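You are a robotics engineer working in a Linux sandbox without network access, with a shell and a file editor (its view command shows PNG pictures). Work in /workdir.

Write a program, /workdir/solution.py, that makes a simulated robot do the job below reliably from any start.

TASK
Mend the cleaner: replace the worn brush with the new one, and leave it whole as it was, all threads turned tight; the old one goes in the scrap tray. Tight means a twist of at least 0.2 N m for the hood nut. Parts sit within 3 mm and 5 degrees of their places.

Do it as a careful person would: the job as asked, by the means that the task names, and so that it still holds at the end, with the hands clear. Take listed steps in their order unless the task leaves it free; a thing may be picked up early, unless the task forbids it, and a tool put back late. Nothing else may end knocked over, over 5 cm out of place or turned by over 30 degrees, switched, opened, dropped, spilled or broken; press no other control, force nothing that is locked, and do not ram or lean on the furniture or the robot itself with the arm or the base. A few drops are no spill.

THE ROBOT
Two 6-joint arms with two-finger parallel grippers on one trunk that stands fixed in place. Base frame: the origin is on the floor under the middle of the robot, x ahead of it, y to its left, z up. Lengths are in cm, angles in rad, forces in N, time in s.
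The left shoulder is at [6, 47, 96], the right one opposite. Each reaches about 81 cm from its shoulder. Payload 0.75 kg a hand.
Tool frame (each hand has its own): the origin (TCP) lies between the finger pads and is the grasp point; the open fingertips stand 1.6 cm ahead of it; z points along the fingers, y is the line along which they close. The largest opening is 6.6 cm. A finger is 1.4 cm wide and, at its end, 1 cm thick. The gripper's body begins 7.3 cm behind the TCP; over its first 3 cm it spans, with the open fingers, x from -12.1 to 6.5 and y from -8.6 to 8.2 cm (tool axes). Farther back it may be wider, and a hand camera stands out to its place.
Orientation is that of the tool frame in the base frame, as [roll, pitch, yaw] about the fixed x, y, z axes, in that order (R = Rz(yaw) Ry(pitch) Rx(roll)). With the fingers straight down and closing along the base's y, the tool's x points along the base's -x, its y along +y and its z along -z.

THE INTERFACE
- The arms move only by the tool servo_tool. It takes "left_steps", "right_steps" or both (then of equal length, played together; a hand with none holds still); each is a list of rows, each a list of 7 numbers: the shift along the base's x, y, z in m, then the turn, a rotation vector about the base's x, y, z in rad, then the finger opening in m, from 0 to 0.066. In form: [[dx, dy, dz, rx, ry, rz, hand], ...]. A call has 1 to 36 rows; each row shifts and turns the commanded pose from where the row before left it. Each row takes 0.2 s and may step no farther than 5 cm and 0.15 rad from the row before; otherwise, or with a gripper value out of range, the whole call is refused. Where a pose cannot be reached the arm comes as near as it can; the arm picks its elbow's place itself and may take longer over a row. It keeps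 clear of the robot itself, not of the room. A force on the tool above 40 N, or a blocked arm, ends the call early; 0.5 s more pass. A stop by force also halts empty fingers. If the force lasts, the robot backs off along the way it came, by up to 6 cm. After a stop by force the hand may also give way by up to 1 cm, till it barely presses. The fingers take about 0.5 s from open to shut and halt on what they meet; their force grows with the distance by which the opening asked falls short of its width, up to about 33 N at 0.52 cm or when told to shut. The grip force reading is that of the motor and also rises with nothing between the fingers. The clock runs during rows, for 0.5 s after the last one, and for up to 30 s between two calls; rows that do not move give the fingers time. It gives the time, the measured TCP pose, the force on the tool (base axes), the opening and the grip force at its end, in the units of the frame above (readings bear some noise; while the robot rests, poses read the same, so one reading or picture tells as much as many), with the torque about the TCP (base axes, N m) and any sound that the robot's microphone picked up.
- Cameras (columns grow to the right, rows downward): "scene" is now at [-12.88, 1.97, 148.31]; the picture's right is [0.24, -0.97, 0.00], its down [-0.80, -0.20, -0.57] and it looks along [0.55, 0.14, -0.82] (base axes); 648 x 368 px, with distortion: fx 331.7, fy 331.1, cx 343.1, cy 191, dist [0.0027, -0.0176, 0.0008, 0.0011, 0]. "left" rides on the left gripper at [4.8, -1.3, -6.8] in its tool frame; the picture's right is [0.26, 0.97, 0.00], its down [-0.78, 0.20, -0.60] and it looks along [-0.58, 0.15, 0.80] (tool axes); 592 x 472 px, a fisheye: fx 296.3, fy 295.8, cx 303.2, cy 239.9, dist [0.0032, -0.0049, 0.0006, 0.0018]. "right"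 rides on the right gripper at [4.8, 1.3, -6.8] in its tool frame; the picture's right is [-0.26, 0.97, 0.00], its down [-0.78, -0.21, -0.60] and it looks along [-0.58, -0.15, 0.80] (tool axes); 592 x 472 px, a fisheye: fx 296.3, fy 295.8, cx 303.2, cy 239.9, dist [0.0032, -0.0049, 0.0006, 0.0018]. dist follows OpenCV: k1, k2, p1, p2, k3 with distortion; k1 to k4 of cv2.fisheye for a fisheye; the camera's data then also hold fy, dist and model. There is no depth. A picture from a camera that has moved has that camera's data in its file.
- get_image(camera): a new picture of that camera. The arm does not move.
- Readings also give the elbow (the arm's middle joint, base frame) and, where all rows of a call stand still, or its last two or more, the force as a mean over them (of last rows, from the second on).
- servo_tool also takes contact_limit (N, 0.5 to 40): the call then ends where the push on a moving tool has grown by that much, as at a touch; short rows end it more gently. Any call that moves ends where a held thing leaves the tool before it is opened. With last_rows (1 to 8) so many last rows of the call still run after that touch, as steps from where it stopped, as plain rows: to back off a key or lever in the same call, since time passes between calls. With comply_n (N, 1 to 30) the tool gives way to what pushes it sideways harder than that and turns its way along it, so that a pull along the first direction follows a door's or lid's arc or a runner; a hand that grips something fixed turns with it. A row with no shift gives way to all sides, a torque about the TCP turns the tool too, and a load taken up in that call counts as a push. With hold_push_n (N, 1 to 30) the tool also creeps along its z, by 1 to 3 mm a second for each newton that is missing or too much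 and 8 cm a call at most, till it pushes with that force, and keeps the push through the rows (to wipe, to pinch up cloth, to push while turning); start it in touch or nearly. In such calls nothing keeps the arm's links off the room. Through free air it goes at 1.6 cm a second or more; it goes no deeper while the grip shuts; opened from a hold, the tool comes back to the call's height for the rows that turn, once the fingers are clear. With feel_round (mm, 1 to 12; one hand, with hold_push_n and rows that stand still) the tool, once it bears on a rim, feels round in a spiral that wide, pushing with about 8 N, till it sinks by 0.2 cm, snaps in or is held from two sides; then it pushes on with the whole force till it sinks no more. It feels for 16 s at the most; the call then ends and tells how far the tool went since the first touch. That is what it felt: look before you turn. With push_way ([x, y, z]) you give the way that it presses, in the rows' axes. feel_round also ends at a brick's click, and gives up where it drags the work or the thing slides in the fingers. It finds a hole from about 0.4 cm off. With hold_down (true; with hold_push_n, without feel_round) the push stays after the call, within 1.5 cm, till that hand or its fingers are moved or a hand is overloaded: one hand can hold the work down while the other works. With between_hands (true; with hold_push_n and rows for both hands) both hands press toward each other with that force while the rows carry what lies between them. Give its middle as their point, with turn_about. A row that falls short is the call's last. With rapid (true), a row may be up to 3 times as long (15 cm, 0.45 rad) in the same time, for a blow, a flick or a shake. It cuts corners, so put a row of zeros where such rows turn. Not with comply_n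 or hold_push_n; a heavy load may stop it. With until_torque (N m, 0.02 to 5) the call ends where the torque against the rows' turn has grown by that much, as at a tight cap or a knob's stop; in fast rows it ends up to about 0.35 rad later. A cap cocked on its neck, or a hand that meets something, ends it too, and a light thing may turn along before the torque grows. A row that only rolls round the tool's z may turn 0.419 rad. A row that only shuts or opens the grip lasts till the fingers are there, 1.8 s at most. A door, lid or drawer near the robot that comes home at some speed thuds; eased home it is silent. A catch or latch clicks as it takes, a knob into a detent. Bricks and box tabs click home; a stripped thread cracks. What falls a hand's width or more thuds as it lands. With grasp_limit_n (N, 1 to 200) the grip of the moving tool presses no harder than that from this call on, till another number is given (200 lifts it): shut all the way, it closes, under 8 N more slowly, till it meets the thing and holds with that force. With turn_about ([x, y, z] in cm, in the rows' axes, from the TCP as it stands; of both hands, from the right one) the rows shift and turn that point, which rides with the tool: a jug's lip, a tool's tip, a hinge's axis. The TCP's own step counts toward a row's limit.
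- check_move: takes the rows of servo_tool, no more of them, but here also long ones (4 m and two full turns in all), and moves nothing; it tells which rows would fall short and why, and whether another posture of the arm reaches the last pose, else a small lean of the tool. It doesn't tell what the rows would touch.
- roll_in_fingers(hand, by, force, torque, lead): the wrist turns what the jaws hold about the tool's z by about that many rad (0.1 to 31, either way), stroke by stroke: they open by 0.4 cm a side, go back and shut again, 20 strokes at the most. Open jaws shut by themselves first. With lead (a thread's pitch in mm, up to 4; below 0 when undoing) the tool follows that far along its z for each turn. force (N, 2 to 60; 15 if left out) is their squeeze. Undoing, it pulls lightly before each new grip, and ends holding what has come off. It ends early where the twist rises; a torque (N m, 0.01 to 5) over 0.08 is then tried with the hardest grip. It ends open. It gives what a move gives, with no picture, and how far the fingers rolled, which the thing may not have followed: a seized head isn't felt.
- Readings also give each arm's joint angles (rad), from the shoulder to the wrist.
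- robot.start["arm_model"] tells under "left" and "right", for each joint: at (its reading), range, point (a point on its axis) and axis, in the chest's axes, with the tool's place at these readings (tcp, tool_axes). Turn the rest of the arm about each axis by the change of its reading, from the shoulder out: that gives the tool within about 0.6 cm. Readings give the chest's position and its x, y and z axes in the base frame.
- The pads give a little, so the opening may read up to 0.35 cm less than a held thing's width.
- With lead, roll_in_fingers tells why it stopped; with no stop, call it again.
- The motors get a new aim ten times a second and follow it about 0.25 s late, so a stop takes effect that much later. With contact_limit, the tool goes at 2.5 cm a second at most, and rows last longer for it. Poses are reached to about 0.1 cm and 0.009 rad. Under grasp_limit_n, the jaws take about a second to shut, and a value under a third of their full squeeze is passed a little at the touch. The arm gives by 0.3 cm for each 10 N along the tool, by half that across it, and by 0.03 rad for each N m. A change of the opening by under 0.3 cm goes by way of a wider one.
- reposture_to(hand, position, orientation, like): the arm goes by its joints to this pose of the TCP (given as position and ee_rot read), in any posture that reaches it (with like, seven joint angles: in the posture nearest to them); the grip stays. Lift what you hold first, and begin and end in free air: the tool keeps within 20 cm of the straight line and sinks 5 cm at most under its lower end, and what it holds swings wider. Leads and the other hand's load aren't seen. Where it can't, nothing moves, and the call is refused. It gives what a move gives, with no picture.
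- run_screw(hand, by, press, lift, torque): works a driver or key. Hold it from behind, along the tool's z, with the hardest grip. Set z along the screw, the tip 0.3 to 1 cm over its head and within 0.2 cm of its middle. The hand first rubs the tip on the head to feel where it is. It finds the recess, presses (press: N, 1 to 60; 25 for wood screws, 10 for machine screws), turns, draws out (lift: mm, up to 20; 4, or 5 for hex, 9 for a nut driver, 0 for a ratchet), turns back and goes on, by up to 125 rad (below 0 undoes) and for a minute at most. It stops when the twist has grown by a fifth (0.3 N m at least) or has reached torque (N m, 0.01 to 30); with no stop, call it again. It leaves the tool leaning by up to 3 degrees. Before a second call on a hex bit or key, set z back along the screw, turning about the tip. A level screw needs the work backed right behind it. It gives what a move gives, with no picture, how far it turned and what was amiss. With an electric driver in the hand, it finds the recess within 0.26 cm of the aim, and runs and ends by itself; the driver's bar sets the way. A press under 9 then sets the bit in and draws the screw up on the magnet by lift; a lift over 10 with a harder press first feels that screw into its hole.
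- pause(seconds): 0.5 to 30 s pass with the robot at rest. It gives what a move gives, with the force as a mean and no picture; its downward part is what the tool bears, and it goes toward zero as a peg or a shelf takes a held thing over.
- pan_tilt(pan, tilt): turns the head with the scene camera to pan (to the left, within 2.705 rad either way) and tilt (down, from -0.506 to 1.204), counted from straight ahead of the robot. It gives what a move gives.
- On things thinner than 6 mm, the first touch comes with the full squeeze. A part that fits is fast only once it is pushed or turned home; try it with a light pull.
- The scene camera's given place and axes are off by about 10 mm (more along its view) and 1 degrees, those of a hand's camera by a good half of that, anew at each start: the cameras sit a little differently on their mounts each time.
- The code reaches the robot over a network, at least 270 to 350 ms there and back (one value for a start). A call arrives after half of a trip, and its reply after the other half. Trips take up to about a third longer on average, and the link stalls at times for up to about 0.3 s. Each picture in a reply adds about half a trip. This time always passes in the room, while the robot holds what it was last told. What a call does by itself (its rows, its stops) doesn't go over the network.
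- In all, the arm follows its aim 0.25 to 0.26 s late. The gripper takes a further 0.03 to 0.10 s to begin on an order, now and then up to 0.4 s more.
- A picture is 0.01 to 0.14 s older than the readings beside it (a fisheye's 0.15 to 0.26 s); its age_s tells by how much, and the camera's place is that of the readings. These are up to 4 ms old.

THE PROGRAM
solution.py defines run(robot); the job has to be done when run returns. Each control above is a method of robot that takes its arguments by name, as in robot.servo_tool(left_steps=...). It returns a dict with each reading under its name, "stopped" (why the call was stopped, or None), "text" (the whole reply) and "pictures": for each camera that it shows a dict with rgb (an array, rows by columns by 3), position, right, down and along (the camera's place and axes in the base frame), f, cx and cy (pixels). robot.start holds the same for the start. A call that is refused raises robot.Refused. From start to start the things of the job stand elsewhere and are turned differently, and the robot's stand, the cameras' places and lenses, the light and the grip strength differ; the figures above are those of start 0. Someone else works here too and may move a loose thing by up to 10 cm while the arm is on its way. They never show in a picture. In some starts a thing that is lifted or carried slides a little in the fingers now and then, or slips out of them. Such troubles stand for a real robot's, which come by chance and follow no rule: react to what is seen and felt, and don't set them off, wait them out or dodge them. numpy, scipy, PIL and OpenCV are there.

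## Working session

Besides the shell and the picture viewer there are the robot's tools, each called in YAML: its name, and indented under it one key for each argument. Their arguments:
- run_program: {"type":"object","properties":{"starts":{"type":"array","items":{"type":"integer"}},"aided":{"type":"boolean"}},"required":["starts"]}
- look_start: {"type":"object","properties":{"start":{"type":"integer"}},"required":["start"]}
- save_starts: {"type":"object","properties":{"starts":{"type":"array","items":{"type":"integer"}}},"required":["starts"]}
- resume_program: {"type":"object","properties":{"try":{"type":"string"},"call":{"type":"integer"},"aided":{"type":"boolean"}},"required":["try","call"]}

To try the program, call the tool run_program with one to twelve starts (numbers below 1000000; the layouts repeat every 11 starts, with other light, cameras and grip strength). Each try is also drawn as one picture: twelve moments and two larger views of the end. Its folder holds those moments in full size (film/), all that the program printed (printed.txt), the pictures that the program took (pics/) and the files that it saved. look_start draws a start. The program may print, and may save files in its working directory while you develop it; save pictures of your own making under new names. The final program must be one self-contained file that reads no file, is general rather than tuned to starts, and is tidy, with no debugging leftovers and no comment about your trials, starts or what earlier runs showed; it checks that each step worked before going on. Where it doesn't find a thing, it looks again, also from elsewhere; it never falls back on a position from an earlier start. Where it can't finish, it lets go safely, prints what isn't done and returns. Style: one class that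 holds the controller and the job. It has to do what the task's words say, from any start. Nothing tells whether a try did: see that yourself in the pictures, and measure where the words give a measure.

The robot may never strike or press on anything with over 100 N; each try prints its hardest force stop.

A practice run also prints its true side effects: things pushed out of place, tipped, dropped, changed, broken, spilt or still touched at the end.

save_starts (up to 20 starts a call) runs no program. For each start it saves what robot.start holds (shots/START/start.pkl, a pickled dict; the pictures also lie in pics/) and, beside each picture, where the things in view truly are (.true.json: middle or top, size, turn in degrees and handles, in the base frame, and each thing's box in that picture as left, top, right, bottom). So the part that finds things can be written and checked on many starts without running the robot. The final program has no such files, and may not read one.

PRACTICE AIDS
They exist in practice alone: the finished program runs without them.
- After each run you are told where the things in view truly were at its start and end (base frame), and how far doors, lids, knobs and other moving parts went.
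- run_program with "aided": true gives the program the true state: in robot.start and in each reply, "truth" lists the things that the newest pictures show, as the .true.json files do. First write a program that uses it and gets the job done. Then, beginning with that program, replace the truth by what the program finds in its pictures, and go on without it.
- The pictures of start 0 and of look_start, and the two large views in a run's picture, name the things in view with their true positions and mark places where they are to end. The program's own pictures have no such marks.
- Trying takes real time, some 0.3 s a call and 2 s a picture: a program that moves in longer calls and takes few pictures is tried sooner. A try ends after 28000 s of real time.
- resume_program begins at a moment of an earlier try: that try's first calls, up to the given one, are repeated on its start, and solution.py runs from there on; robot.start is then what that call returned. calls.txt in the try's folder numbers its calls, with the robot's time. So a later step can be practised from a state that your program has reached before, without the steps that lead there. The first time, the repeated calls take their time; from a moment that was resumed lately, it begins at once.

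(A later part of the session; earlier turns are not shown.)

```bash
cd /workdir; sed -n 300,900p dev/mender.py
```

```text
# grips: for some leans of the hand on the part (rad), the grip's height, the fingertips' reach past it, and its width;
# tilts: how it may come to lie, as turns about its x and y.
HUB = drum(0.76, 2.97, 4.6, bore=0.38)
TUMBLES = either_way((0, QUARTER)) + [(0, np.pi)]
BRUSH = dict(seat=4.4, entry=SPINDLE_TOP, round=True, tilts=TUMBLES,
             grips=[(0, 3.85, 0.4, 1.5), (0.5, 4.05, 0.4, 1.5), (0.6, 1.9, 0.8, 2.85), (1.6, 1.7, 0.8, 2.85),
                    (2.4, 1.1, 0.8, 2.85), (3.1, 0.8, 0.6, 2.85)])
PLATE = dict(entry=STUD_TOP, round=False,
             tilts=either_way((0.4, 0), (0.8, 0), (1.4, 0), (0, 0.14), (0, 0.28), (0, 0.45)))
PARTS = {
    "base": dict(colour="grey", seat=0.0, round=False, pieces=[
        block(16.0, 8.4, -0.5, 4.3, fillet=0.55), cuboid((-10.3, 10.3), (-1.4, 1.4), (0, 0.4))] + [
        piece for side in (-1, 1) for piece in (
            drum(0.59, 4.3, 9.3, side * STUD_X), drum(0.25, 9.3, 11.95, side * STUD_X),
            drum(0.57, 4.3, 4.4, side * SPINDLE_X), drum(0.29, 4.4, 9.78, side * SPINDLE_X))]),
    "tray": dict(colour="gold", seat=0.0, entry=0.0, round=False, tilts=either_way(),
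                 pieces=[block(9.0, 9.0, 0, 2.3, fillet=0.3)]),
    "brush": dict(BRUSH, colour="gold", pieces=[drum(1.5, 0, 2.97, bore=0.38), HUB]),
    "worn brush": dict(BRUSH, colour="grey", pieces=[drum(1.355, 0, 2.97, bore=0.38), HUB]),
    "bridge": dict(PLATE, colour="grey", seat=9.3, grips=[(0, 0.55, 0.4, 2.4), (0.8, 0.87, 0.4, 2.4)], pieces=[
        block(13.2, 2.42, 0, 0.8, holes=[(x, 0.35) for x in (-STUD_X, -SPINDLE_X, SPINDLE_X, STUD_X)] + [(0, 0.58)])]),
    "guard": dict(PLATE, colour="red", seat=10.4, grips=[(0, 0.55, 0.4, 3.2), (0.8, 0.87, 0.4, 3.2)], pieces=[
        block(13.4, 3.2, 0, 0.8, holes=[(-STUD_X, 0.35), (STUD_X, 0.35), (0, 0.5)])]),
    "hood": dict(colour="grey", seat=4.3, entry=STUD_TOP - 5.8, round=False,
                 tilts=either_way((0, 0.14), (0.2, 0), (0.45, 0), (0, 0.35), (0.5, 0.3), (0.5, -0.3), (QUARTER, 0)),
                 grips=[(0, 4.4, 0.4, HOOD_WIDTH), (0.8, 4.7, 0.4, HOOD_WIDTH)], pieces=[
                     block(14.6, HOOD_WIDTH, 0, HOOD_HEIGHT, holes=[(-STUD_X, 0.375), (STUD_X, 0.375), (0, 0.8)])]),
    "nut": dict(colour="grey", seat=11.2, entry=STUD_TOP, round=True, tilts=TUMBLES + [(0, 0.5), (0, -0.5)],
                grips=[(0, 0.9, 0.4, 2.5), (0.8, 1.2, 0.7, 2.5), (1.6, 0.9, 0.8, 2.5), (2.4, 0.5, 0.6, 2.5),
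                       (3.1, 0.7, 0.4, 2.5)],
                pieces=[drum(1.26, 0.4, 1.4, bore=0.36), drum(0.75, 0, 0.4, bore=0.34)]),
}

# The hand, in tool axes. A finger's y counts outward from its own face.
FINGERTIP = 1.6
HAND = [cuboid((-2.9, 2.9), (-8.6, 8.6), (-10.8, -7.3)), cuboid((2.9, 6.6), (-2.6, 0), (-10.2, -6.6)),
        cuboid((-12.1, -2.9), (-2.5, 2.5), (-15, -10)), cuboid((-3.8, 3.8), (-3.8, 3.8), (-23, -10.8))]
FINGER_BULK = [[(x, y, 1.0) for x in (-0.8, 1.0) for y in (0, 1)]
               + [(x, y, z) for x in (-3.1, 3.1) for y in (0.5, 3) for z in (-5, -7.3)]]
FINGER_SHADE = [[(x, y, 1.62) for x in (-0.09, 0.91) for y in (0, 0.2)]
                + [(x, y, -4.6) for x in (-2.35, 2.25) for y in (0.6, 3)],
                [(x, y, z) for y in (0.6, 2.8) for x, z in (
                    (1.5, -2.6), (2.2, -3.0), (2.65, -3.8), (2.75, -7.5), (-2.3, -7.5), (-2.3, -4.6))]]
# A finger's outline in the hand's camera: from, to, outward, samples.
FINGER_EDGES = [((0.71, -0.007, 1.6), (0.11, -0.007, 1.6), (0, -1, 0), 8),
                ((-0.16, 0.016, 1.37), (-1.705, 0.458, -3.01), (-1, -1, 0), 30),
                ((0.946, 0.304, 1.355), (1.447, 1.358, -1.03), (0, 1, 1), 20)]

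# The arm: its six joints among the seven readings; how far each sags, trails its command and gives for 1 N cm (rad).
JOINTS = [0, 1, 3, 4, 5, 6]
SAG = np.array([0.0, 21.0, 6.0, 0.0, 0.0, 0.0]) * 1e-3
FRICTION = np.array([2.7, 13.0, 4.4, 3.8, 4.5, 2.4]) * 1e-3
GIVE = np.array([10.0, 7.0, 5.5, 55.0, 18.0, 100.0]) * 1e-5
WRIST_TO_TCP, WRIST_REACH = 19.97, 59.0
TRUNK = cuboid((-25, 21), (-60, 60), (0, 85.5))
GENTLE_GRIP, FIRM_GRIP, BEARING = 10, 200, 14
OPEN, CLEARANCE = 6.6, 1.6
# Angles (rad): half a stroke of the wrist, the most for forearm and wrist, the wrist's least bend, the hand's leans.
ROLL_SPAN, ROLL_LIMITS, LEAST_BEND = 2.5, (2.9, 2.7), 0.3
MAX_LEAN, RIGHTING_LEAN = 0.9, 1.25
STANDBY = {"left": (30, 45, 112), "right": (25, -25, 108)}
TRIES, STROKES = 5, 16
TIP_ERROR, WIDTH_ERROR, HELD_MARGIN = 0.6, 0.35, 0.2
POOR_MATCH, FAIR_MATCH, GOOD_MATCH, SURE_MATCH, CLOSE_MATCH = 0.35, 0.45, 0.65, 0.75, 0.85
DOWN = frame(turn=(0, np.pi, 0))
ASIDE = upright(20, 9, 22) @ DOWN

# How far a thing may be from where it is thought to be, by where it is: shifts (cm) and turns (rad).
PLAY = {"fixed": spread(*[0.002] * 3, *[1e-4] * 3), "cleaner": spread(0.06, 0.06, 0.04, 0.002, 0.002, 0.008),
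        "bench": spread(1.0, 1.0, 0.1, 0.005, 0.005, 0.2), "astray": spread(1.0, 1.0, 0.4, 0.1, 0.1, 0.2),
        "hand": spread(0.4, 0.05, 0.4, 0.015, 0.03, 0.02)}
LOOSE = ("bench", "astray")
BENCH = grid((0, 0, 0), (32, 24, 0), 1.0)
# Grades of a place to park: cost, margin round the part, room and lean of the hand, whether it spares others' places.
PARKING_GRADES = [(0, 2.2, 0.7, 0.06, True), (5, 1.4, 0.7, 0.06, True), (40, 1.0, 0.4, 0.13, True),
                  (80, 1.0, 0.4, 0.13, False), (120, 0.7, 0.15, 0.5, False)]
# Places from which to look over the bench: x, y and the wrist's roll.
LOOKOUTS = [(4, 2, 1.0), (-12, 8, 1.0), (18, 8, 1.0), (0, 6, -0.8), (0, 0, 2.4), (-14, 0, 2.4), (14, 2, 2.4),
            (-4, 2, -2.2)]


class Mender:
    """Changes the cleaner's worn brush with the left arm, guided by the hand's camera."""

    def __init__(self, robot):
        self.robot = robot
        self.reading = robot.start
        model = robot.start["arm_model"]["left"]
        chest = np.array(robot.start["chest position"])
        self.zero = np.array(model["at"])[JOINTS]
        self.limits = np.array(model["range"])[JOINTS]
        self.pivots = np.array(model["point"])[JOINTS] + chest
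        self.axes = unit(np.array(model["axis"])[JOINTS])
        self.tool = from_axes(model["tool_axes"], model["tcp"] + chest)
        self.mount = inv(self.tool) @ self.given_pose(robot.start["pictures"]["left"])
        self.casts = {camera: colour_cast(picture) for camera, picture in robot.start["pictures"].items()}
        self.opening = OPEN
        self.command, self.aim = self.joints, self.forward(self.joints)[0]
        self.drive = np.array([np.zeros(6), SAG, FRICTION])
        self.drive_doubt = spread(*[0.1] * 3, *[0.004] * 3, *(0.002 + 0.2 * SAG), *(0.3 * FRICTION))
        self.reset_model(np.eye(4))
        self.things, self.held = [], None
        self.free, self.foreign = np.zeros(len(BENCH), bool), np.zeros(len(BENCH), bool)
        self.base = self.add("base", "fixed")
        self.hood, self.guard, self.bridge = (self.add(kind, "cleaner") for kind in ("hood", "guard", "bridge"))
        self.nuts = [self.add("nut", "cleaner", x) for x in (-STUD_X, STUD_X)]
        self.brushes = [self.add("brush", "cleaner", x) for x in (-SPINDLE_X, SPINDLE_X)]
        self.new_brush, self.tray, self.worn_brush = self.add("brush", None), self.add("tray", None), None

    def reset_model(self, stand):
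        """Starts the arm's model afresh from a rough pose of the robot in the cleaner's axes."""
        self.stand = self.head = stand
        self.offsets, self.flange, self.last_seen_from = np.zeros(6), np.eye(4), self.joints
        self.doubt = spread(0.01, *[0.03] * 4, 0.02, 1.5, 1.5, 1.5, 0.04, *[0.04] * 3, *[0.004] * 3)

    def add(self, kind, place, x=0.0):
        thing = SimpleNamespace(**PARTS[kind], kind=kind, place=place, spread=PLAY.get(place), parking=None,
                                fallen=False, match=0.0)
        thing.pose = thing.prior = thing.home = upright(x, 0, thing.seat)
        thing.width = hold_of(thing, 0)[2] if "grips" in PARTS[kind] else None
        self.things.append(thing)
        return thing

    def note(self, thing, place, pose):
        """Notes where a thing is. The pose of one in the hand is in tool axes."""
        thing.place, thing.pose, thing.prior, thing.spread = place, pose, pose, PLAY.get(place)
        if place == "hand" or thing is self.held:
            self.held, thing.fallen = thing if place == "hand" else None, place is None

    def lose(self, thing):
        """Notes that a thing has left its place and may lie anywhere, any way up."""
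        self.note(thing, None, thing.pose)
        thing.fallen = True

    # ---- Kinematics

    @property
    def joints(self):
        return np.array(self.reading["left_joint angles"])[JOINTS]

    @property
    def hand(self):
        return self.kinematics(self.joints)[0]

    def forward(self, joints):
        """The tool's pose in the base frame as the motors have it, with each joint's axis and pivot."""
        chain, axes, pivots = np.eye(4), [], []
        for axis, pivot, angle in zip(self.axes, self.pivots, joints - self.zero):
            axes.append(chain[:3, :3] @ axis)
            pivots.append(apply(chain, pivot))
            link = frame(turn=axis * angle)
            link[:3, 3] = pivot - link[:3, :3] @ pivot
            chain = chain @ link
        return chain @ self.tool, np.array(axes), np.array(pivots)

    def kinematics(self, joints, point=(0, 0, 0)):
        """The tool's true pose in the cleaner's axes, and the Jacobian of a point on it."""
        pose, axes, pivots = self.forward(joints + self.offsets)
        pose = self.stand @ pose @ self.flange
        axes = axes @ self.stand[:3, :3].T
        return pose, np.c_[np.cross(axes, apply(pose, point) - apply(self.stand, pivots)), axes].T

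    def solve(self, goal, joints):
        """Joint angles for a pose, with elbow and wrist bent the usual way, or None where the arm can't take it."""
        for _ in range(50):
            pose, jacobian = self.kinematics(joints)
            error = between(pose, goal)
            if norm(error) < 1e-4:
                return joints if np.all((self.limits.T - joints) * [[-1], [1]] > 0.05) else None
            step = np.linalg.solve(jacobian, error)
            joints = joints + step / max(1, np.abs(step[:5]).max() / 0.2)
            joints[2] = max(joints[2], 0.1)
            if joints[4] < 0:
                joints[3:] += np.pi, -2 * joints[4], np.pi
            joints[3:] = (joints[3:] + np.pi) % (2 * np.pi) - np.pi
        return None

    def within_reach(self, pose):
        """The pose, leaned towards the shoulder as far as the reach needs, about the grip or the held part's holes."""
        pivot = apply(self.held.pose, holes_of(self.held).mean(0)) if self.held else UP * (FINGERTIP - 0.4)
        centre = apply(pose, pivot)
        wrist, shoulder = apply(pose, -WRIST_TO_TCP * UP) - centre, apply(self.stand, self.pivots[1]) - centre
        least = (wrist @ wrist + shoulder @ shoulder - WRIST_REACH ** 2) / (2 * norm(wrist) * norm(shoulder))
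        angle, widest = np.arccos(np.clip([unit(wrist) @ unit(shoulder), least], -1, 1))
        if angle <= widest:
            return pose
        return frame(centre, unit(np.cross(wrist, shoulder)) * (angle - widest)) @ frame(-centre) @ pose

    # ---- Motion

    def loads(self, joints):
        """The share of its full sag that each joint shows: the shoulder's grows as the arm stretches."""
        return np.array([1, norm((self.forward(joints)[2][4] - self.pivots[1])[:2]) / WRIST_REACH, 1, 1, 1, 1])

    def aim_for(self, joints):
        """The pose to command so that the arm, but for friction, rests at these joint angles."""
        drift, sag, _ = self.drive
        return moved(self.forward(joints - sag * self.loads(joints))[0], -drift)

    def send(self, commands, **options):
        """Plays joint commands, one a row. Tells whether they ran to the end."""
        for first in range(0, len(commands), 36):
            batch = commands[first:first + 36]
            aims = [self.aim, *map(self.aim_for, batch)]
            rows = [[*(step[:3] / 100).tolist(), *step[3:].tolist(), self.opening / 100]
                    for step in map(between, aims, aims[1:])]
            self.reading = self.robot.servo_tool(left_steps=rows, **options)
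            self.command, self.aim = batch[-1], aims[-1]
            if self.reading["stopped"]:
                self.command, self.aim = self.joints, self.aim_for(self.joints)
                self.drive_doubt[:6, :6] += spread(0.2, 0.2, 0.6, 0.015, 0.015, 0.01)
                return False
        return True

    def follow(self, path, free=True):
        """Leads each joint along a path by as much as its friction holds it back, then lets it rest there."""
        path = np.array([self.joints, *path])
        steps = np.diff(path, axis=0)
        ways = np.sign(steps) * (np.abs(steps).sum(0) > 0.25 * FRICTION)
        led = list(path[1:] + ways * self.drive[2])
        self.send([path[0] + ways[0] * self.drive[2], *led, led[-1], led[-1], path[-1]])
        stopped = self.reading["stopped"]
        if stopped:
            self.send([self.joints] * 2)
        if self.held and not self.is_holding():
            raise RuntimeError(f"the {self.held.kind} left the fingers")
        if stopped:
            raise RuntimeError(stopped)
        landed = self.reading["left_force"][2] > BEARING
        if free and norm(between(self.hand, self.kinematics(path[-1])[0])[:3]) > (1.0 if landed else 2.5):
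            self.send(path[::-1])
            raise RuntimeError("the arm fell short of its place")
        if free:
            self.learn_drive(path[-1], ways[-1], np.abs(path[-1] - path[0]))

    def learn_drive(self, goal, ways, travel):
        """Corrects the estimates of drift, sag and friction by where a move in free air ended (a Kalman filter)."""
        pose, axes, pivots = self.forward(goal)
        jacobian = np.c_[np.cross(axes, pose[:3, 3] - pivots), axes].T
        effects = np.c_[np.eye(6), jacobian * self.loads(goal), -jacobian * ways]
        self.drive_doubt += spread(*[0.015 + 0.1 * travel[:3].max()] * 3, *[0.0004] * 3,
                                   *(0.003 * travel[:5]), 0, *(0.01 * FRICTION))
        noise = spread(*[0.045] * 3, *[0.002] * 3) + jacobian @ spread(*(0.4 * FRICTION)) @ jacobian.T
        gain = self.drive_doubt @ effects.T @ inv(effects @ self.drive_doubt @ effects.T + noise)
        self.drive += (gain @ between(pose, self.forward(self.joints)[0])).reshape(3, 6)
        self.drive[2] = np.clip(self.drive[2], 0.5 * FRICTION, 1.6 * FRICTION)
        self.drive_doubt -= gain @ effects @ self.drive_doubt

    def joints_for(self, pose, seed=None):
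        joints = self.solve(self.within_reach(pose), self.joints if seed is None else seed)
        if joints is None:
            raise RuntimeError("a pose is out of the arm's reach")
        return joints

    @staticmethod
    def eased(rows):
        """Shares of a way, one a row, that start and end gently and step by 1 / rows at most."""
< truncated lines 258-359 >
...iece, its pose and a margin."""
        found = [(thing, piece, self.world_pose(thing, picture), -0.03)
                 for thing in self.things if thing.place for piece in thing.pieces]
        if picture["model"] == "fisheye":
            fingers = self.fingers(FINGER_SHADE, self.reading["left_finger_gap"])
            return found + [(None, piece, self.hand_in(picture), 0.1) for piece in fingers]
        return found + [(None, piece, self.hand, 0.5) for piece in HAND + self.fingers(FINGER_BULK, self.opening)]

    def colours(self, picture, *ignore):
        """Each pixel's colour, and how red, gold, grey or like the bench it is; NaN where a known thing is in front."""
        logs = log_colours(picture) - picture["cast"]
        hidden = ~in_picture(picture, np.moveaxis(np.indices(logs.shape[:2])[::-1], 0, -1), margin=2)
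        known = np.zeros(hidden.shape, np.uint8)
        for owner, piece, pose, _ in self.screens(picture):
            corners = apply(inv(picture["pose"]) @ pose, piece["corners"])
            if owner is None or (not any(owner is thing for thing in ignore) and corners[:, 2].min() > 0):
                pixels = project(picture, np.linspace(corners[:, None], corners, 5).reshape(-1, 3))
                cv2.fillConvexPoly(known, cv2.convexHull(pixels.round().astype(np.int32)), 1)
        logs[hidden | (known > 0)] = np.nan
        red = np.clip((logs[..., 0] - logs[..., 1] - 0.45) / 0.2, 0, 1)
        gold = np.clip((logs[..., 1] - logs[..., 2] - 0.35) / 0.2, 0, 1) * (1 - red)
        around = self.seen_at(picture, logs, BENCH[np.all(np.abs(BENCH) < (24, 16, 1), 1)])
        around = np.vstack([around[np.isfinite(around[:, 0])], np.log([100, 130, 150])])
        warmth = around[:, 0] - around[:, 2]
        bench = np.median(around[warmth <= np.quantile(warmth, 0.2) + 0.1], 0).astype(np.float32)
        shades = np.float32([[1, -0.5, 0], [0, 1, -1], [-1, -0.5, 0]])
        warmer, greener, darker = np.moveaxis((logs - bench) @ shades, -1, 0)
        green = np.clip((greener - 0.12) / 0.1, 0, 1)
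        other = np.clip(np.max([(warmer - 0.08) / 0.14, green, (darker - 0.7) / 0.3], 0), 0, 1)
        grey = other * (1 - red) * (1 - gold) * (1 - green)
        return {"any": logs, "red": red, "gold": gold, "grey": grey, "bench": 1 - other}

    @staticmethod
    def seen_at(picture, image, points):
        pixels = project(picture, apply(inv(picture["pose"]), points))
        values = sample(image, pixels.reshape(len(points), -1, 2), (np.nan,) * 3)
        return values.reshape(pixels.shape[:-1] + image.shape[2:])

    def search(self, picture, image, thing, centres, attitudes):
        """A few poses at which a thing's outline parts its colour in image from the rest, the best first.

        In an image of full colours, any step across the outline counts.
        """
        corners, depth, found = corners_of(thing), 0.35 if picture["model"] == "fisheye" else 0.55, []
        if image.ndim == 2:
            nearby = cv2.dilate(np.nan_to_num(image), np.ones((15, 15)))
            step = np.ptp(corners, 0)[:2].min() / 3
            probes = grid(apply(attitudes[0], corners.mean(0)), (step, step, 0), step)
            centres = centres[np.any(self.seen_at(picture, nearby, centres[:, None] + probes) > 0.5, 1)]
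        cells = np.unique(np.round(centres / (3 if thing.round else 6)), axis=0, return_inverse=True)[1].ravel()
        for cell, attitude in product(np.unique(cells), attitudes):
            spots = centres[cells == cell]
            eye = apply(inv(frame(spots.mean(0)) @ attitude), picture["pose"][:3, 3])
            points, steps = silhouette(thing, eye, depth)
            points, steps = spots[:, None] + apply(attitude, points), steps @ attitude[:3, :3].T
            inner, outer = self.seen_at(picture, image, points - steps), self.seen_at(picture, image, points + steps)
            contrast = inner - outer if image.ndim == 2 else np.minimum(norm(inner - outer, axis=-1) / 0.3, 1)
            level = attitude[:3, np.argmin(np.abs(attitude[2, :2]))]
            weights = (steps @ np.c_[level, np.cross(level, UP)]) ** 2
            weights /= weights.sum(0) + 1e-9
            scores = np.mean(np.nan_to_num(contrast) @ weights / np.maximum(np.isfinite(contrast) @ weights, 0.6), 1)
            if scores.max() > 0.35:
                found.append((scores.max(), frame(spots[scores >= scores.max() - 0.01].mean(0)) @ attitude))
        poses = []
        for _, pose in sorted(found, key=lambda hit: -hit[0]):
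            if len(poses) < 4 and all(norm(pose[:3, 3] - other[:3, 3]) > 2 for other in poses):
                poses.append(pose)
        return poses

    def fit(self, picture, camera_spread, things, first_reach, prior=None):
        """Fits the camera's pose and those of the things to their edges, sought within first_reach pixels.

        Returns the camera's spread and the match: the share of the edges found, for the direction in which it is least.
        """
        priors = [picture["pose"] if prior is None else prior] + [thing.prior for thing in things]
        firmness = block_diag(*map(inv, [camera_spread] + [thing.spread for thing in things]))
        for reach in [*np.geomspace(first_reach, 2, 3 + int(first_reach / 3)).round(), 2]:
            poses = [picture["pose"]] + [thing.pose for thing in things]
            normal, pull = firmness.copy(), firmness @ np.concatenate([*map(between, poses, priors)])
            screens, eye = self.screens(picture), picture["pose"][:3, 3]
            shown, found = 2.0 * np.eye(2), np.eye(2)
            for index, thing in enumerate(things, 1):
                pose = self.world_pose(thing, picture)
                points, tangents, outward = self.visible_edges(picture, thing, pose, screens)
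                if not len(points):
                    continue
                view = inv(picture["pose"]) @ pose
                offset, weight, scale = match_edges(
                    picture, apply(view, points), tangents @ view[:3, :3].T, outward @ view[:3, :3].T, reach)
                push = outward @ thing.pose[:3, :3].T
                hits = push[(weight > 0.25) & (np.abs(offset) < 1.3), :2]
                shown, found = shown + push[:, :2].T @ push[:, :2], found + hits.T @ hits
                rows = np.zeros((len(points), len(pull)))
                rows[:, 6 * index:6 * index + 6] = np.c_[push, np.cross(points @ thing.pose[:3, :3].T, push)]
                if thing is not self.held:
                    rows[:, :6] = -np.c_[push, np.cross(apply(pose, points) - eye, push)]
                rows *= scale[:, None]
                weight = weight / (1 + (offset / max(0.6, reach / 3)) ** 2) / max(1.0, reach / 3) ** 2
                normal += rows.T @ (rows * weight[:, None])
                pull += rows.T @ (weight * offset)
            covariance = inv(normal)
            twists = (covariance @ pull).reshape(-1, 6)
            picture["pose"] = moved(picture["pose"], twists[0])
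            for thing, twist in zip(things, twists[1:]):
                thing.pose = moved(thing.pose, twist)
        return covariance[:6, :6], eigh(found, shown)[0][0]

    def fit_cleaner(self, picture, camera_spread, first_reach, prior=None, shifts=((0, 0, 0),)):
        """Fits the camera to the cleaner and the parts on it, from the best of some shifted starts."""
        marks = [thing for thing in self.things if thing.place in ("fixed", "cleaner")]
        start, fits = picture["pose"], []
        for shift in shifts:
            picture["pose"] = frame(shift) @ start
            for thing in marks:
                thing.pose = thing.prior
            after, match = self.fit(picture, camera_spread, marks, first_reach, prior)
            fits.append((match, after, picture["pose"], [thing.pose for thing in marks]))
            if match > CLOSE_MATCH:
                break
        picture["match"], after, picture["pose"], poses = max(fits, key=lambda fit: fit[0])
        for thing, pose in zip(marks, poses):
            thing.pose = pose
        return after

    @staticmethod
    def visible_edges(picture, thing, pose, screens):
        """Points, tangents and outward directions, in a thing's axes, of those of its edges that a picture shows."""
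        eye = picture["pose"][:3, 3]
        parts = [outline(piece, apply(inv(pose), eye)) for piece in thing.pieces]
        points, tangents, outward, seen, _ = map(np.concatenate, zip(*parts))
        owners = np.repeat([id(piece) for piece in thing.pieces], [len(part[0]) for part in parts])
        world = apply(pose, points)
        seen &= in_picture(picture, project(picture, apply(inv(picture["pose"]), world)))
        if thing.kind in ("base", "hood") and not on_side(thing, pose):
            seen &= points[:, 2] > 0.6
        for owner, piece, place, margin in screens:
            check = seen & ((owner is not thing) | (owners != id(piece)))
            if owner and owner is not thing and owner.place == "hand":
                margin = HELD_MARGIN
            seen[check] = ~screened(piece, apply(inv(place), eye), apply(inv(place), world[check]), margin)
        return points[seen], tangents[seen], outward[seen]

    def calibrate_camera(self):
        """Finds how the camera sits on the hand from the outlines of the fingers at several openings."""
        views, fits = [], []
        for opening in (5.0, 3.5, 2.0, OPEN):
            self.set_fingers(opening)
            edges = []
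            for side, (index, (start, end, outward, count)) in product((-1, 1), enumerate(FINGER_EDGES)):
                if side > 0 or index == 2 or opening > (6.0, 3.4)[index]:
                    points = np.linspace(start, end, count) + [0, opening / 2, 0]
                    edges.append(np.c_[points, np.tile([*unit(points[1] - points[0]), *outward], (count, 1))]
                                 * np.tile([1, side, 1], 3))
            views.append((self.take_picture(), *np.split(np.vstack(edges), 3, axis=1)))
        for shift in sorted(grid(0, (2, 2, 2), 1), key=norm):
            fits.append(self.fit_mount(views, frame(shift) @ self.mount))
            if fits[-1][0] > CLOSE_MATCH:
                break
        match, mount = max(fits, key=lambda fit: fit[0])
        if match < GOOD_MATCH:
            raise RuntimeError("the fingers weren't made out in the hand's camera")
        self.mount = mount

    def fit_mount(self, views, mount):
        """Fits the camera's pose on the hand to the fingers' edges. Returns the share of them found, and the pose."""
        prior = inv(spread(0.8, 0.8, 0.8, 0.02, 0.02, 0.02))
        for reach in (35, 25, 15, 8, 5, 3, 2, 2):
            normal, pull, found = prior.copy(), prior @ between(mount, self.mount), []
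            for picture, points, tangents, outward in views:
                rays, turn = points - mount[:3, 3], mount[:3, :3]
                across = unit(np.cross(tangents, rays))
                across *= np.sign(np.sum(across * outward, 1))[:, None]
                offset, weight, scale = match_edges(picture, rays @ turn, tangents @ turn, across @ turn, reach, True)
                found.append((weight > 0.25) & (np.abs(offset) < 1))
                rows = -np.c_[across, np.cross(rays, across)] * scale[:, None]
                weight = weight / (1 + (offset / max(0.5, reach / 3)) ** 2) / max(0.7, reach / 3) ** 2
                normal += rows.T @ (rows * weight[:, None])
                pull += rows.T @ (weight * offset)
            mount = moved(mount, np.linalg.solve(normal, pull))
        return np.concatenate(found).mean(), mount

    def look(self, reach=7, picture=None):
        """Measures the cleaner and the held part in a new picture, and corrects the arm's model by it.

        The model is a Kalman filter over the joints' offsets, the robot's stand and the hand's seat on the wrist.
        """
        picture = picture or self.take_picture()
        self.doubt[:6, :6] += spread(*(0.0005 + 0.004 * np.abs(self.joints - self.last_seen_from)))
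        self.last_seen_from = self.joints
        hand, jacobian = self.kinematics(self.joints, self.mount[:3, 3])
        expected, axes = hand @ self.mount, hand[:3, :3].T
        effects = np.c_[jacobian, np.eye(6)[:, :3], np.r_[np.cross(UP, expected[:3, 3]), UP],
                        np.c_[axes, 0 * axes].T, np.c_[np.cross(axes, expected[:3, 3] - hand[:3, 3]), axes].T]
        before = effects @ self.doubt @ effects.T + spread(*[0.03] * 3, *[0.0012] * 3)
        after = self.fit_cleaner(picture, before, reach, expected)
        if picture["match"] < FAIR_MATCH:
            picture["pose"] = expected
            after = self.fit_cleaner(picture, before, 2 * reach)
        if picture["match"] < FAIR_MATCH:
            picture["pose"] = expected
        else:
            gain = self.doubt @ effects.T @ inv(before)
            change = gain @ between(expected, picture["pose"])
            self.doubt -= gain @ (before - after) @ gain.T
            self.offsets += change[:6]
            self.stand = upright(*change[6:10]) @ self.stand
            self.flange = self.flange @ frame(change[10:13], change[13:])
        if self.held:
            self.measure_held(picture)
        return picture

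    def measure_held(self, picture):
        """Fits the held part's pose in the fingers, also where it has slid."""
        thing, start, fits = self.held, self.held.pose, []
        gripped = np.clip(FINGERTIP - apply(start, corners_of(thing))[:, 2].min(), 0.9, 2.1)
        for along, deeper in product((0, -0.5, 0.5), np.arange(0, gripped, 0.4)):
            thing.pose = frame((along, 0, deeper)) @ start
            fits.append((self.fit(picture, PLAY["fixed"], [thing], 10)[1], thing.pose))
            if fits[-1][0] > GOOD_MATCH:
                break
        thing.match, pose = max(fits, key=lambda fit: fit[0])
        thing.pose = pose if thing.match > FAIR_MATCH else start

    # ---- Finding

    def find_cleaner(self):
        """Finds the cleaner from the head, then closely from the hand. Failing that, tries from other places."""
        pan, tilt = self.robot.start["head pan, tilt"]
        for turn in (0.0, 0.15, -0.15, 0.5, -0.5, 0.9, -0.9):
            if turn:
                self.stand_by("left")
                self.robot.pan_tilt(pan=pan + turn, tilt=tilt)
            if self.sight_cleaner_from_head() and self.sight_cleaner_from_hand(np.clip(4 * turn, -1, 1)):
                return
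        raise RuntimeError("the cleaner wasn't found")

    def shifts_to_try(self, picture, nearer, along):
        """Shifts of the camera that the guard's colour leaves in doubt: towards the guard, and along it."""
        ray = unit(self.guard.home[:3, 3] - picture["pose"][:3, 3])
        return [depth * ray + (x, 0, 0) for depth, x in product(nearer, along)]

    def sight_cleaner_from_head(self):
        """Tries the largest red patches for the guard, and sets the cleaner's axes by the one whose edges fit."""
```

```bash
cd /workdir; sed -n 900,1330p dev/mender.py
```

```text
        """Tries the largest red patches for the guard, and sets the cleaner's axes by the one whose edges fit."""
        self.reset_model(np.eye(4))
        picture = self.take_picture("scene")
        given = picture["pose"]
        red = self.colours(picture, *self.things)["red"]
        _, _, stats, middles = cv2.connectedComponentsWithStats((red > 0.5).astype(np.uint8))
        for u, v in middles[1:][np.argsort(-stats[1:, cv2.CC_STAT_AREA])[:4]]:
            picture["pose"] = given
            ray = np.array([(u - picture["cx"]) / picture["f"], (v - picture["cy"]) / picture["fy"], 1])
            centres = apply(given, np.arange(60, 130, 3)[:, None] * ray)[:, None] + grid(-0.4 * UP, (0.8, 0.8, 0), 0.4)
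            poses = self.search(picture, red, self.guard, centres.reshape(-1, 3),
                                [upright(yaw=yaw) for yaw in np.arange(0, np.pi, 0.1)])
            if not poses:
                continue
            pose = poses[0] @ upright(yaw=np.pi if apply(inv(poses[0]), self.pivots[1])[1] < 0 else 0)
            picture["pose"] = self.guard.home @ inv(pose) @ given
            self.fit_cleaner(picture, spread(20, 20, 20, 1e-4, 1e-4, 0.2), 6,
                             shifts=self.shifts_to_try(picture, (0, 8, -8, 16), (0, -1.5, 1.5)))
            if picture["match"] > GOOD_MATCH:
                self.reset_model(picture["pose"] @ inv(given))
                self.map_bench(picture)
                return True
        return False

    def sight_cleaner_from_hand(self, turn):
        """Corrects the cleaner's axes by the guard, then calibrates the arm's model on several views of the cleaner."""
        self.swing(upright(-5, 3, CLEANER_TOP + 10, turn) @ DOWN)
        picture = self.take_picture()
        centres = grid(self.guard.home[:3, 3], (7, 7, 0), 0.5)[:, None] + grid(0, (0, 0, 6), 1)
        poses = self.search(picture, self.colours(picture, *self.things)["red"], self.guard, centres.reshape(-1, 3),
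                            [upright(yaw=yaw) for yaw in np.linspace(-0.24, 0.24, 9)])
        if not poses:
            return False
        picture["pose"] = self.guard.home @ inv(poses[0]) @ picture["pose"]
        shifts = self.shifts_to_try(picture, (1.5, 0, 3, -1.5), sorted(np.linspace(-3, 3, 11), key=abs))
        self.fit_cleaner(picture, spread(3, 3, 3, 0.06, 0.06, 0.06), 14, shifts=shifts)
        if picture["match"] < GOOD_MATCH:
            return False
        seen = picture["pose"] @ inv(self.mount)
        self.stand = frame(seen[:3, 3] - self.hand[:3, 3]) @ self.stand
        shifts = self.kinematics(self.joints)[1][:3]
        self.doubt[:6, :6] = inv(inv(self.doubt[:6, :6]) + shifts.T @ shifts / TIP_ERROR ** 2)
        self.look(picture=picture)
        for x, y, z, yaw in ((-3, -1, 6, 1.2), (3, -1, 5, 2.2), (-3, 4, 4, -0.8)):
            self.swing(upright(x, y, CLEANER_TOP + z, yaw) @ DOWN)
            picture = self.look(reach=10)
            if picture["match"] < GOOD_MATCH:
                self.glide(frame(UP * 5) @ self.hand)
                return False
        return True

    def scene_view(self):
        """A picture from the head with the arm out of the way. The head's pose is fitted to the cleaner anew."""
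        self.travel(ASIDE)
        picture = self.take_picture("scene")
        self.fit_cleaner(picture, spread(1.2, 1.2, 1.2, 0.015, 0.015, 0.015), 3, self.stand @ self.given_pose(picture))
        if picture["match"] > FAIR_MATCH:
            self.head = picture["pose"] @ inv(self.given_pose(picture))
        picture["pose"] = self.head @ self.given_pose(picture)
        return picture

    def map_bench(self, picture):
        """Notes where a picture from the head shows the bench bare. Returns where it shows something unknown."""
        bare = self.seen_at(picture, self.colours(picture)["bench"], BENCH)
        self.free = np.where(np.isnan(bare), self.free, bare > 0.5)
        return np.isfinite(bare) & ~self.free

    def is_foreign(self, points):
        """Which points lie where the bench ends or where something stands that has no part in the job."""
        return self.foreign[KDTree(BENCH).query(points)[1]]

    def try_at(self, thing, place, pose, picture):
        """Supposes a thing at a pose, fits it to a picture from there and tells the match.

        A fit that sinks into the bench is drawn back towards the camera; one in another thing or on few edges fails.
        """
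        self.note(thing, place, pose)
        ray = picture["pose"][:3, 3] - pose[:3, 3]
        reach = np.clip(0.6 * picture["f"] / norm(ray), 3, 14 if place == "astray" else 7)
        match = self.fit(picture, PLAY["fixed"], [thing], reach)[1]
        if place == "astray":
            depth = max(0, -0.15 - apply(thing.pose, corners_of(thing))[:, 2].min())
            thing.pose = frame(ray * depth / max(ray[2], 1)) @ thing.pose
        solids = [placed(other.pieces[0], other.pose) for other in self.things if other is self.base
                  or (other.round and thing.round and other is not thing and other.place not in (None, "hand"))]
        if least_gap([placed(piece, thing.pose) for piece in thing.pieces], solids) < -0.7:
            return 0.0
        if thing.kind == "nut" and thing.fallen and match > FAIR_MATCH and self.wrong_way_up(thing, picture):
            return 0.0
        shown = len(self.visible_edges(picture, thing, thing.pose, self.screens(picture))[0])
        return match if shown > 15 else min(match, 0.5)

    def wrong_way_up(self, nut, picture):
        """Whether a picture from close by belies a nut's pose: its brass collar shows only if it lies on its head."""
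        if picture["model"] != "fisheye" or abs(nut.pose[2, 2]) < 0.7:
            return False
        on_head = nut.pose[2, 2] < 0
        ring = apply(nut.pose, rim(0.5, 0 if on_head else 1.4, 0, 1, 12)[:, :3])
        gold = self.seen_at(picture, self.colours(picture, *self.things)["gold"], ring)
        return (np.nanmean([0, *gold]) > 0.4) != on_head

    def guesses(self, thing, picture, far):
        """Places and poses at which a picture may show a loose thing, the plainest first."""
        place, known = thing.place, thing.pose
        colour = self.colours(picture, thing)[thing.colour]
        if place in LOOSE:
            yield place, known
            for pose in self.search(picture, colour, thing, grid(known[:3, 3], (2.4, 2.4, 0), 0.3),
                                    fanned(thing, frame(-known[:3, 3]) @ known, 0.4))[:1]:
                yield place, pose
        if not far:
            return
        bench, base = grid(0, (32, 24, 0), 0.4), corners_of(self.base).max(0)
        bench = bench[np.any(np.abs(bench[:, :2]) > base[:2] + [-1.5, 0.8], 1) & ~self.is_foreign(bench)]
        hits = self.search(picture, colour, thing, bench, fanned(thing, upright(yaw=yaw_of(known)), QUARTER))
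        for pose in hits[:None if thing.fallen else 2]:
            yield "bench", pose
        if not thing.fallen:
            return
        regions = [(colour, hit, (2.4, 2.4, 0)) for hit in hits]
        if picture["model"] == "fisheye":
            yield "astray", thing.home
            under = [other for other in self.things if other.place in ("fixed", "cleaner") and not other.round]
            colours = self.colours(picture, thing, *under)["any"]
            regions += [(colours, frame(thing.seat * UP), (8, 4, 0))] if thing.round else [
                (colours, frame(height * UP), (3, 4, 0)) for height in (thing.seat, thing.entry)]
        for (image, middle, reach), tilt in product(regions, thing.tilts):
            if middle[2, 3] > 3 and on_side(thing, resting(thing, tilt)):
                continue
            turn, count = (QUARTER, 3) if thing.round else (0.3, 1)
            attitudes = fanned(thing, upright(yaw=yaw_of(middle)) @ resting(thing, tilt), turn)
            for pose in self.search(picture, image, thing, grid(middle[:3, 3], reach, 0.3), attitudes)[:count]:
                yield "astray", pose

    def spot(self, thing, picture, far=True, favour=0.2):
        """Seeks a loose thing in a picture, with some favour for where it was last. Tells whether it is seen."""
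        place, known, fits = thing.place, thing.pose, []
        for guess in self.guesses(thing, picture, far):
            match = self.try_at(thing, *guess, picture)
            nearby = place in LOOSE and norm(between(known, thing.pose) * [1, 1, 1, 3, 3, 0]) < 2
            if match > (FAIR_MATCH if nearby else GOOD_MATCH):
                fits.append((match + nearby * favour, match, thing.place, thing.pose))
            if match > (CLOSE_MATCH if thing.fallen else SURE_MATCH):
                break
        _, thing.match, *found = max(fits, key=lambda fit: fit[0], default=(0, 0, place, known))
        self.note(thing, *found)
        return bool(fits)

    def find(self, thing):
        """Makes sure of a loose thing's place from right over it. Where it isn't there, looks from elsewhere."""
        if thing.place and self.sight(thing):
            return
        for lookout in ["here", "head", *LOOKOUTS]:
            if lookout in LOOKOUTS:
                thing.fallen = True
                self.travel(self.rolled(upright(*lookout[:2], CLEANER_TOP + 8) @ DOWN, lookout[2]))
            picture = self.scene_view() if lookout == "head" else self.look()
            for other in self.things:
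                if other.place in LOOSE and other is not thing:
                    self.spot(other, picture, far=False)
            if self.spot(thing, picture) and self.sight(thing):
                return
        raise RuntimeError(f"the {thing.kind} wasn't found")

    def sight(self, thing):
        """Goes over a loose thing and looks at it, until it is seen where it was thought to be."""
        for _ in range(3):
            before = thing.pose
            self.travel(self.at_safe_height(frame(top_of(thing) + 7 * UP) @ DOWN))
            seen = self.spot(thing, self.look(), favour=0.03 if thing.fallen else 0.2)
            if not seen or (thing.fallen and thing.match < GOOD_MATCH):
                break
            if norm(between(before, thing.pose)[:3]) < 2:
                return True
        self.note(thing, None, thing.pose)
        return False

    def tell_top(self, hood):
        """Sets the pose of the hood on its side the right way round: seen from aside, only its top shows a hole."""
        turned = frame(HOOD_HEIGHT * UP, (np.pi, 0, 0))
        if hood.pose[:3, 2] @ (-1, 1, 0) < 0:
            self.note(hood, hood.place, hood.pose @ turned)
        way = hood.pose[:3, 2]
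        self.travel(self.at_safe_height(upright(*top_of(hood) + 9 * way, np.arctan2(-way[1], -way[0])) @ DOWN))
        picture = self.look()
        self.confirm(hood, picture)
        spots = apply(hood.pose, [(x, 0, HOOD_HEIGHT) for x in (0, -STUD_X / 2, STUD_X / 2)])
        middle, *beside = self.seen_at(picture, log_colours(picture), spots).mean(1)
        if middle > min(beside) - 0.25:
            self.note(hood, hood.place, hood.pose @ turned)

    # ---- Planning

    def obstacles(self, ignore=None):
        """The pieces of all things but one, where they stand."""
        return [placed(piece, thing.pose) for thing in self.things for piece in thing.pieces
                if thing.place not in (None, "hand") and thing is not ignore]

    def room(self, hand, opening, obstacles):
        """The least distance from the hand to some pieces and to the robot's trunk; 0 where it touches the bench."""
        own = [placed(piece, hand) for piece in HAND + self.fingers(FINGER_BULK, opening)]
        if min(piece["corners"][:, 2].min() for piece in own) < 0.3:
            return 0.0
        return least_gap(own, [*obstacles, placed(TRUNK, self.stand)])

    def can_take(self, pose):
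        """Whether the arm reaches from a little under a pose up to the safe height, with its wrist well bent."""
        goals = (frame(-1.2 * UP) @ pose, self.at_safe_height(pose))
        postures = (self.solve(self.within_reach(goal), self.joints) for goal in goals)
        return all(joints is not None and joints[4] > LEAST_BEND and np.all(np.abs(joints[3::2]) < ROLL_LIMITS)
                   for joints in postures)

    def plainest(self, poses, openings, ignore, axis=UP, skew=0.25, lean=MAX_LEAN):
        """Of some poses of the hand, the one most along an axis that is in reach and clear of all things but one.

        It leans no more than lean, and the reach may add up to skew. None if there is no such pose.
        """
        options, cramped, obstacles = [], [], self.obstacles(ignore)
        for pose, opening in zip(poses, np.broadcast_to(openings, len(poses))):
            reached = self.within_reach(pose)
            forced, slant = np.arccos(np.clip([reached[:3, 2], -axis] @ pose[:3, 2], -1, 1))
            if forced < skew and -pose[2, 2] > np.cos(lean):
                options.append((5 * forced + slant + 0.05 * norm(between(DOWN, pose)[3:]), pose, reached, opening))
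        for _, pose, reached, opening in sorted(options, key=lambda option: option[0]):
            room = self.room(reached, opening, obstacles)
            if room > 0.1 and self.can_take(pose):
                if room > 0.55:
                    return pose
                cramped.append((room, pose))
        return max(cramped, key=lambda option: option[0], default=(0, None))[1]

    @staticmethod
    def grip_pose(thing, yaw=0.0, lean=0.0):
        """The hand's pose in a thing's axes when it holds it."""
        height, depth, _ = hold_of(thing, lean)
        aside = 0.05 if thing.kind == "nut" and abs(lean) < 0.2 else 0.35
        return upright(z=height, yaw=yaw) @ DOWN @ frame(turn=(0, lean, 0)) @ frame((-aside, 0, depth - FINGERTIP))

    @staticmethod
    def turns(thing):
        """The turns about its z that leave a thing's shape as it is."""
        return np.arange(24) * np.pi / 12 if thing.round else (0, np.pi)

    def choose_grip(self, thing, pose):
        """The hand's pose in the axes of a thing at a pose, or None. Takes a tipped part so that it can be set up.

        The hood is taken however askew if it hangs on its studs; close to something, higher up and tipped away from it.
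        """
        steps = round(10 * thing.grips[-1][0])
        choices = list(product(self.turns(thing), np.arange(-steps, steps + 1) / 10))
        grips = [pose @ grip_axes(thing, pose) @ self.grip_pose(thing, yaw, lean) for yaw, lean in choices]
        if thing is not self.hood:
            openings = [hold_of(thing, lean)[2] + CLEARANCE for _, lean in choices]
            hand = self.plainest(grips, openings, thing, pose[:3, 2])
        elif on_side(thing, pose):
            hand = self.plainest([grip for grip in grips if grip[:3, 1] @ pose[:3, 2] < 0], OPEN, thing)
        elif pose[2, 3] > thing.seat + 1:
            hand = self.plainest([pose @ self.grip_pose(thing, yaw) for yaw in (0, np.pi)], OPEN, thing, skew=MAX_LEAN)
        elif (hand := self.plainest(grips, OPEN, thing, pose[:3, 2])) is None:
            hand = self.plainest([grip @ frame(-0.8 * UP, (roll, 0, 0)) for grip in grips for roll in (0, -0.15, 0.15)],
                                 OPEN, thing, pose[:3, 2])
        return None if hand is None else inv(pose) @ hand

    def choose_turn(self, places, tilts=((0, 0),), support=None):
        """A pose for the held part at one of some places, turned as suits the hand, and as upright as the grip allows.

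        A part that has to lie is laid with its top towards the arm, from where it can be taken to be set up.
        """
        thing = self.held
        skew, lean = (0.1, RIGHTING_LEAN) if thing.width == HOOD_HEIGHT else (MAX_LEAN, MAX_LEAN)
        for tilt, spots in zip(tilts, tee(places, len(tilts))):
            for place in spots:
                poses = [place @ upright(yaw=yaw) @ resting(thing, tilt) for yaw in self.turns(thing)]
                hands = [self.hand_for(pose) for pose in poses if abs(pose[2, 2]) > 0.5 or pose[1, 2] > 0.3]
                hand = self.plainest(hands, thing.width + CLEARANCE, support, skew=skew, lean=lean)
                if hand is not None:
                    return hand @ thing.pose
        raise RuntimeError(f"the hand has no room to put the {thing.kind} down")

    def parking_places(self, thing, wanted=None):
        """Bare places, well off a wanted thing, where the hand can put a part down and take it up again.

        Roomy ones come first, near the cleaner and back from the bench's edge; those kept for other parts come last.
        """
        def cost(spot):
            (x, y, _), yaw, (penalty, *_) = spot
            return penalty + np.hypot(x, y - 9) - 6 * yaw + 3 * max(0, 2 - y) + 3 * max(0, y + 6 - edge)

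        def boxes(pieces, extra=0.0):
            return [(piece["corners"].min(0)[:2] - extra, piece["corners"].max(0)[:2] + extra) for piece in pieces]

        size, covered, edge = corners_of(thing).max(0)[:2], BENCH[~self.free, :2], BENCH[self.free, 1].max(initial=0)
        standing = self.obstacles(thing)
        planned = [placed(other.pieces[0], other.parking) for other in self.things
                   if other.parking is not None and other is not thing]
        apart = boxes([placed(wanted.pieces[0], wanted.pose)] if wanted and wanted.place else [], 4.0)
        taken = {False: np.array(apart + boxes(standing)), True: np.array(apart + boxes(standing + planned))}
        for centre, yaw, (_, margin, gap, lean, polite) in sorted(
                product(BENCH[self.free], (0,) if thing.round else (0, -QUARTER), PARKING_GRADES), key=cost):
            half, (low, high) = (size[::-1] if yaw else size) + margin, taken[polite].swapaxes(0, 1)
            if (np.all((low < centre[:2] + half) & (high > centre[:2] - half), 1).any()
                    or np.all(np.abs(covered - centre[:2]) < np.maximum(half, half - margin + 2), 1).sum() > 2):
                continue
            pose = upright(*centre, yaw)
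            hand = self.within_reach(pose @ self.grip_pose(thing))
            obstacles = standing + planned if polite else standing
            if -hand[2, 2] > np.cos(lean) and self.room(hand, thing.width + CLEARANCE, obstacles) > gap:
                yield pose

    def drag_shifts(self, thing):
        """Shifts over the bare bench that take a loose thing to where, lying level, it can be gripped; short first.

        The hood would tip over unless it is pushed along its length.
        """
        obstacles, level, opening = self.obstacles(thing), levelled(thing), thing.width + CLEARANCE
        turns = (0, 6) if thing is self.hood else (3, -3, 2, 4, -2, -4, 0, 6, 1, 5, -1, -5)
        for distance, turn in product(range(2, 17, 2), turns):
            way = upright(yaw=yaw_of(level) + turn * np.pi / 6)[:3, 0]
            path = [placed(thing.pieces[0], frame(step * way) @ thing.pose) for step in range(1, distance + 2)]
            if least_gap(path, obstacles) > -0.2 and not self.is_foreign(path[-1]["corners"]).any():
                end = frame(distance * way) @ level
                grip = self.choose_grip(thing, end)
                if grip is not None and self.room(self.within_reach(end @ grip), opening, obstacles) > 0.55:
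                    yield distance * way

    def plan_drag(self, thing):
        """The fingers' opening, the pose from which they set to a thing, and their shifts: to press and to draw.

        They reach behind it or, where there is no room, press on its top. None if they can do neither.
        """
        def touches(point, way):
            return [upright(*point, np.arctan2(way[1], way[0]) + yaw) @ DOWN @ frame(turn=(0, lean, 0))
                    @ frame((-0.4, 0, -FINGERTIP)) for yaw, lean in product((0, np.pi), (0, -0.3, 0.3, -0.6, 0.6))]

        if thing.place not in LOOSE or thing.pose[2, 3] > 3:
            return None
        top, level, shifts = top_of(thing), levelled(thing), list(islice(self.drag_shifts(thing), 8))
        corners, sides = apply(thing.pose, corners_of(thing)) - top, np.r_[level[:3, :2].T, -level[:3, :2].T]
        for shift, gap in product(shifts, (1.5, 2.3, 3.1)):
            way = unit(shift) if thing.round else sides[np.argmax(sides @ shift)]
            opening = 0.4 * np.ptp(corners @ np.cross(UP, way))
            behind = np.r_[top[:2], 0.2] + ((corners @ way).min() - gap) * way
            touch = self.plainest(touches(behind, way), opening, None, skew=MAX_LEAN)
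            if touch is not None:
                end = self.within_reach(frame(gap * way + shift) @ touch)
                if self.room(end, opening, self.obstacles(thing)) > 0.1:
                    return opening, touch, (gap - 0.8) * way, shift + 0.7 * unit(shift)
        opening, height = 0.4 * np.ptp(corners_of(thing)[:, 0]), apply(level, corners_of(thing))[:, 2].max()
        touch = self.plainest(touches(top, level[:3, 1]), opening, thing, skew=MAX_LEAN)
        if not shifts or touch is None or height > 3.1:
            return None
        return opening, touch, UP * (height - top[2] - 1.3), shifts[0] + 0.7 * unit(shifts[0])

    def can_grip(self, thing):
        return self.choose_grip(thing, thing.pose) is not None

    def can_drag(self, thing):
        return self.plan_drag(thing) is not None

    def opens_way(self, others, way_out, thing):
        """Whether a thing would have a way out with some other parts parked well off it."""
        poses = [other.pose for other in others]
        for other in others:
            other.pose = next(self.parking_places(other, thing), other.pose)
        opened = way_out(thing)
        for other, pose in zip(others, poses):
            other.pose = pose
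        return opened

    # ---- Handling

    def hand_for(self, pose):
        return pose @ inv(self.held.pose)

    def close_on(self, thing, force):
        """Shuts the fingers on a thing and tells how it sits between them.

        If the hood leans too much to sit flat between them, its top is drawn over its foot for the next try.
        """
        for _ in range(2):
            self.set_fingers(0, force)
            if self.is_holding(thing):
                break
        else:
            if self.reading["left_finger_gap"] < 1:
                self.lose(thing)
            elif thing is self.hood and not on_side(thing, thing.pose):
                self.glide(frame(5.2 * UP - 4.5 * thing.pose[:3, 2]) @ self.hand, pace=0.4, free=False)
            raise RuntimeError(f"the fingers missed the {thing.kind}")
        axes = grip_axes(thing, thing.pose)
        pose = inv(self.hand) @ thing.pose @ axes
        if thing.round:
            pose = pose @ upright(yaw=np.arctan2(-pose[1, 0], pose[1, 1]))
        return moved(pose, [0, -pose[1, 3], 0, *np.cross(pose[:3, 1], [0, np.sign(pose[1, 1]), 0])]) @ inv(axes)

    def let_go(self, thing, place, pose):
        """Eases the push, opens the fingers and notes where the part now is."""
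        self.send([self.joints] * 2)
        self.open_for(thing)
        self.note(thing, place, pose)

    def pick(self, thing):
        """Takes up a part from the cleaner or from where it lies."""
        for _ in range(TRIES):
            self.open_for(thing)
            if thing.place != "cleaner":
                self.find(thing)
            if on_side(thing, thing.pose):
                self.tell_top(thing)
            grip = self.choose_grip(thing, thing.pose)
            if grip is not None:
                break
            self.make_room(thing)
        else:
            raise RuntimeError(f"the hand has no room at the {thing.kind}")
        lean = np.arctan2(norm(grip[:2, 2]), -grip[2, 2])
        thing.width = HOOD_HEIGHT if on_side(thing, thing.pose) else hold_of(thing, lean)[2].round(2)
        self.open_for(thing)
        hand = thing.pose @ grip
        across = unit(hand[:3, 1] + self.within_reach(hand)[:3, 1])
        depth, back = top_of(thing)[2] - apply(hand, FINGERTIP * UP)[2], unit(UP - across[2] * across)
        self.travel(frame(back * (depth + 1.2)) @ hand)
        picture = self.look()
        if thing.place in LOOSE:
            self.confirm(thing, picture)
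        had_fallen, thing.fallen = thing.fallen, True
        self.settle(frame(back * (depth + 0.6)) @ thing.pose @ grip, 0.25, 0.4)
        self.settle(thing.pose @ grip, 0.15, 0.2)
        self.note(thing, "hand", self.close_on(thing, GENTLE_GRIP))
        self.rise()
        self.look()
```

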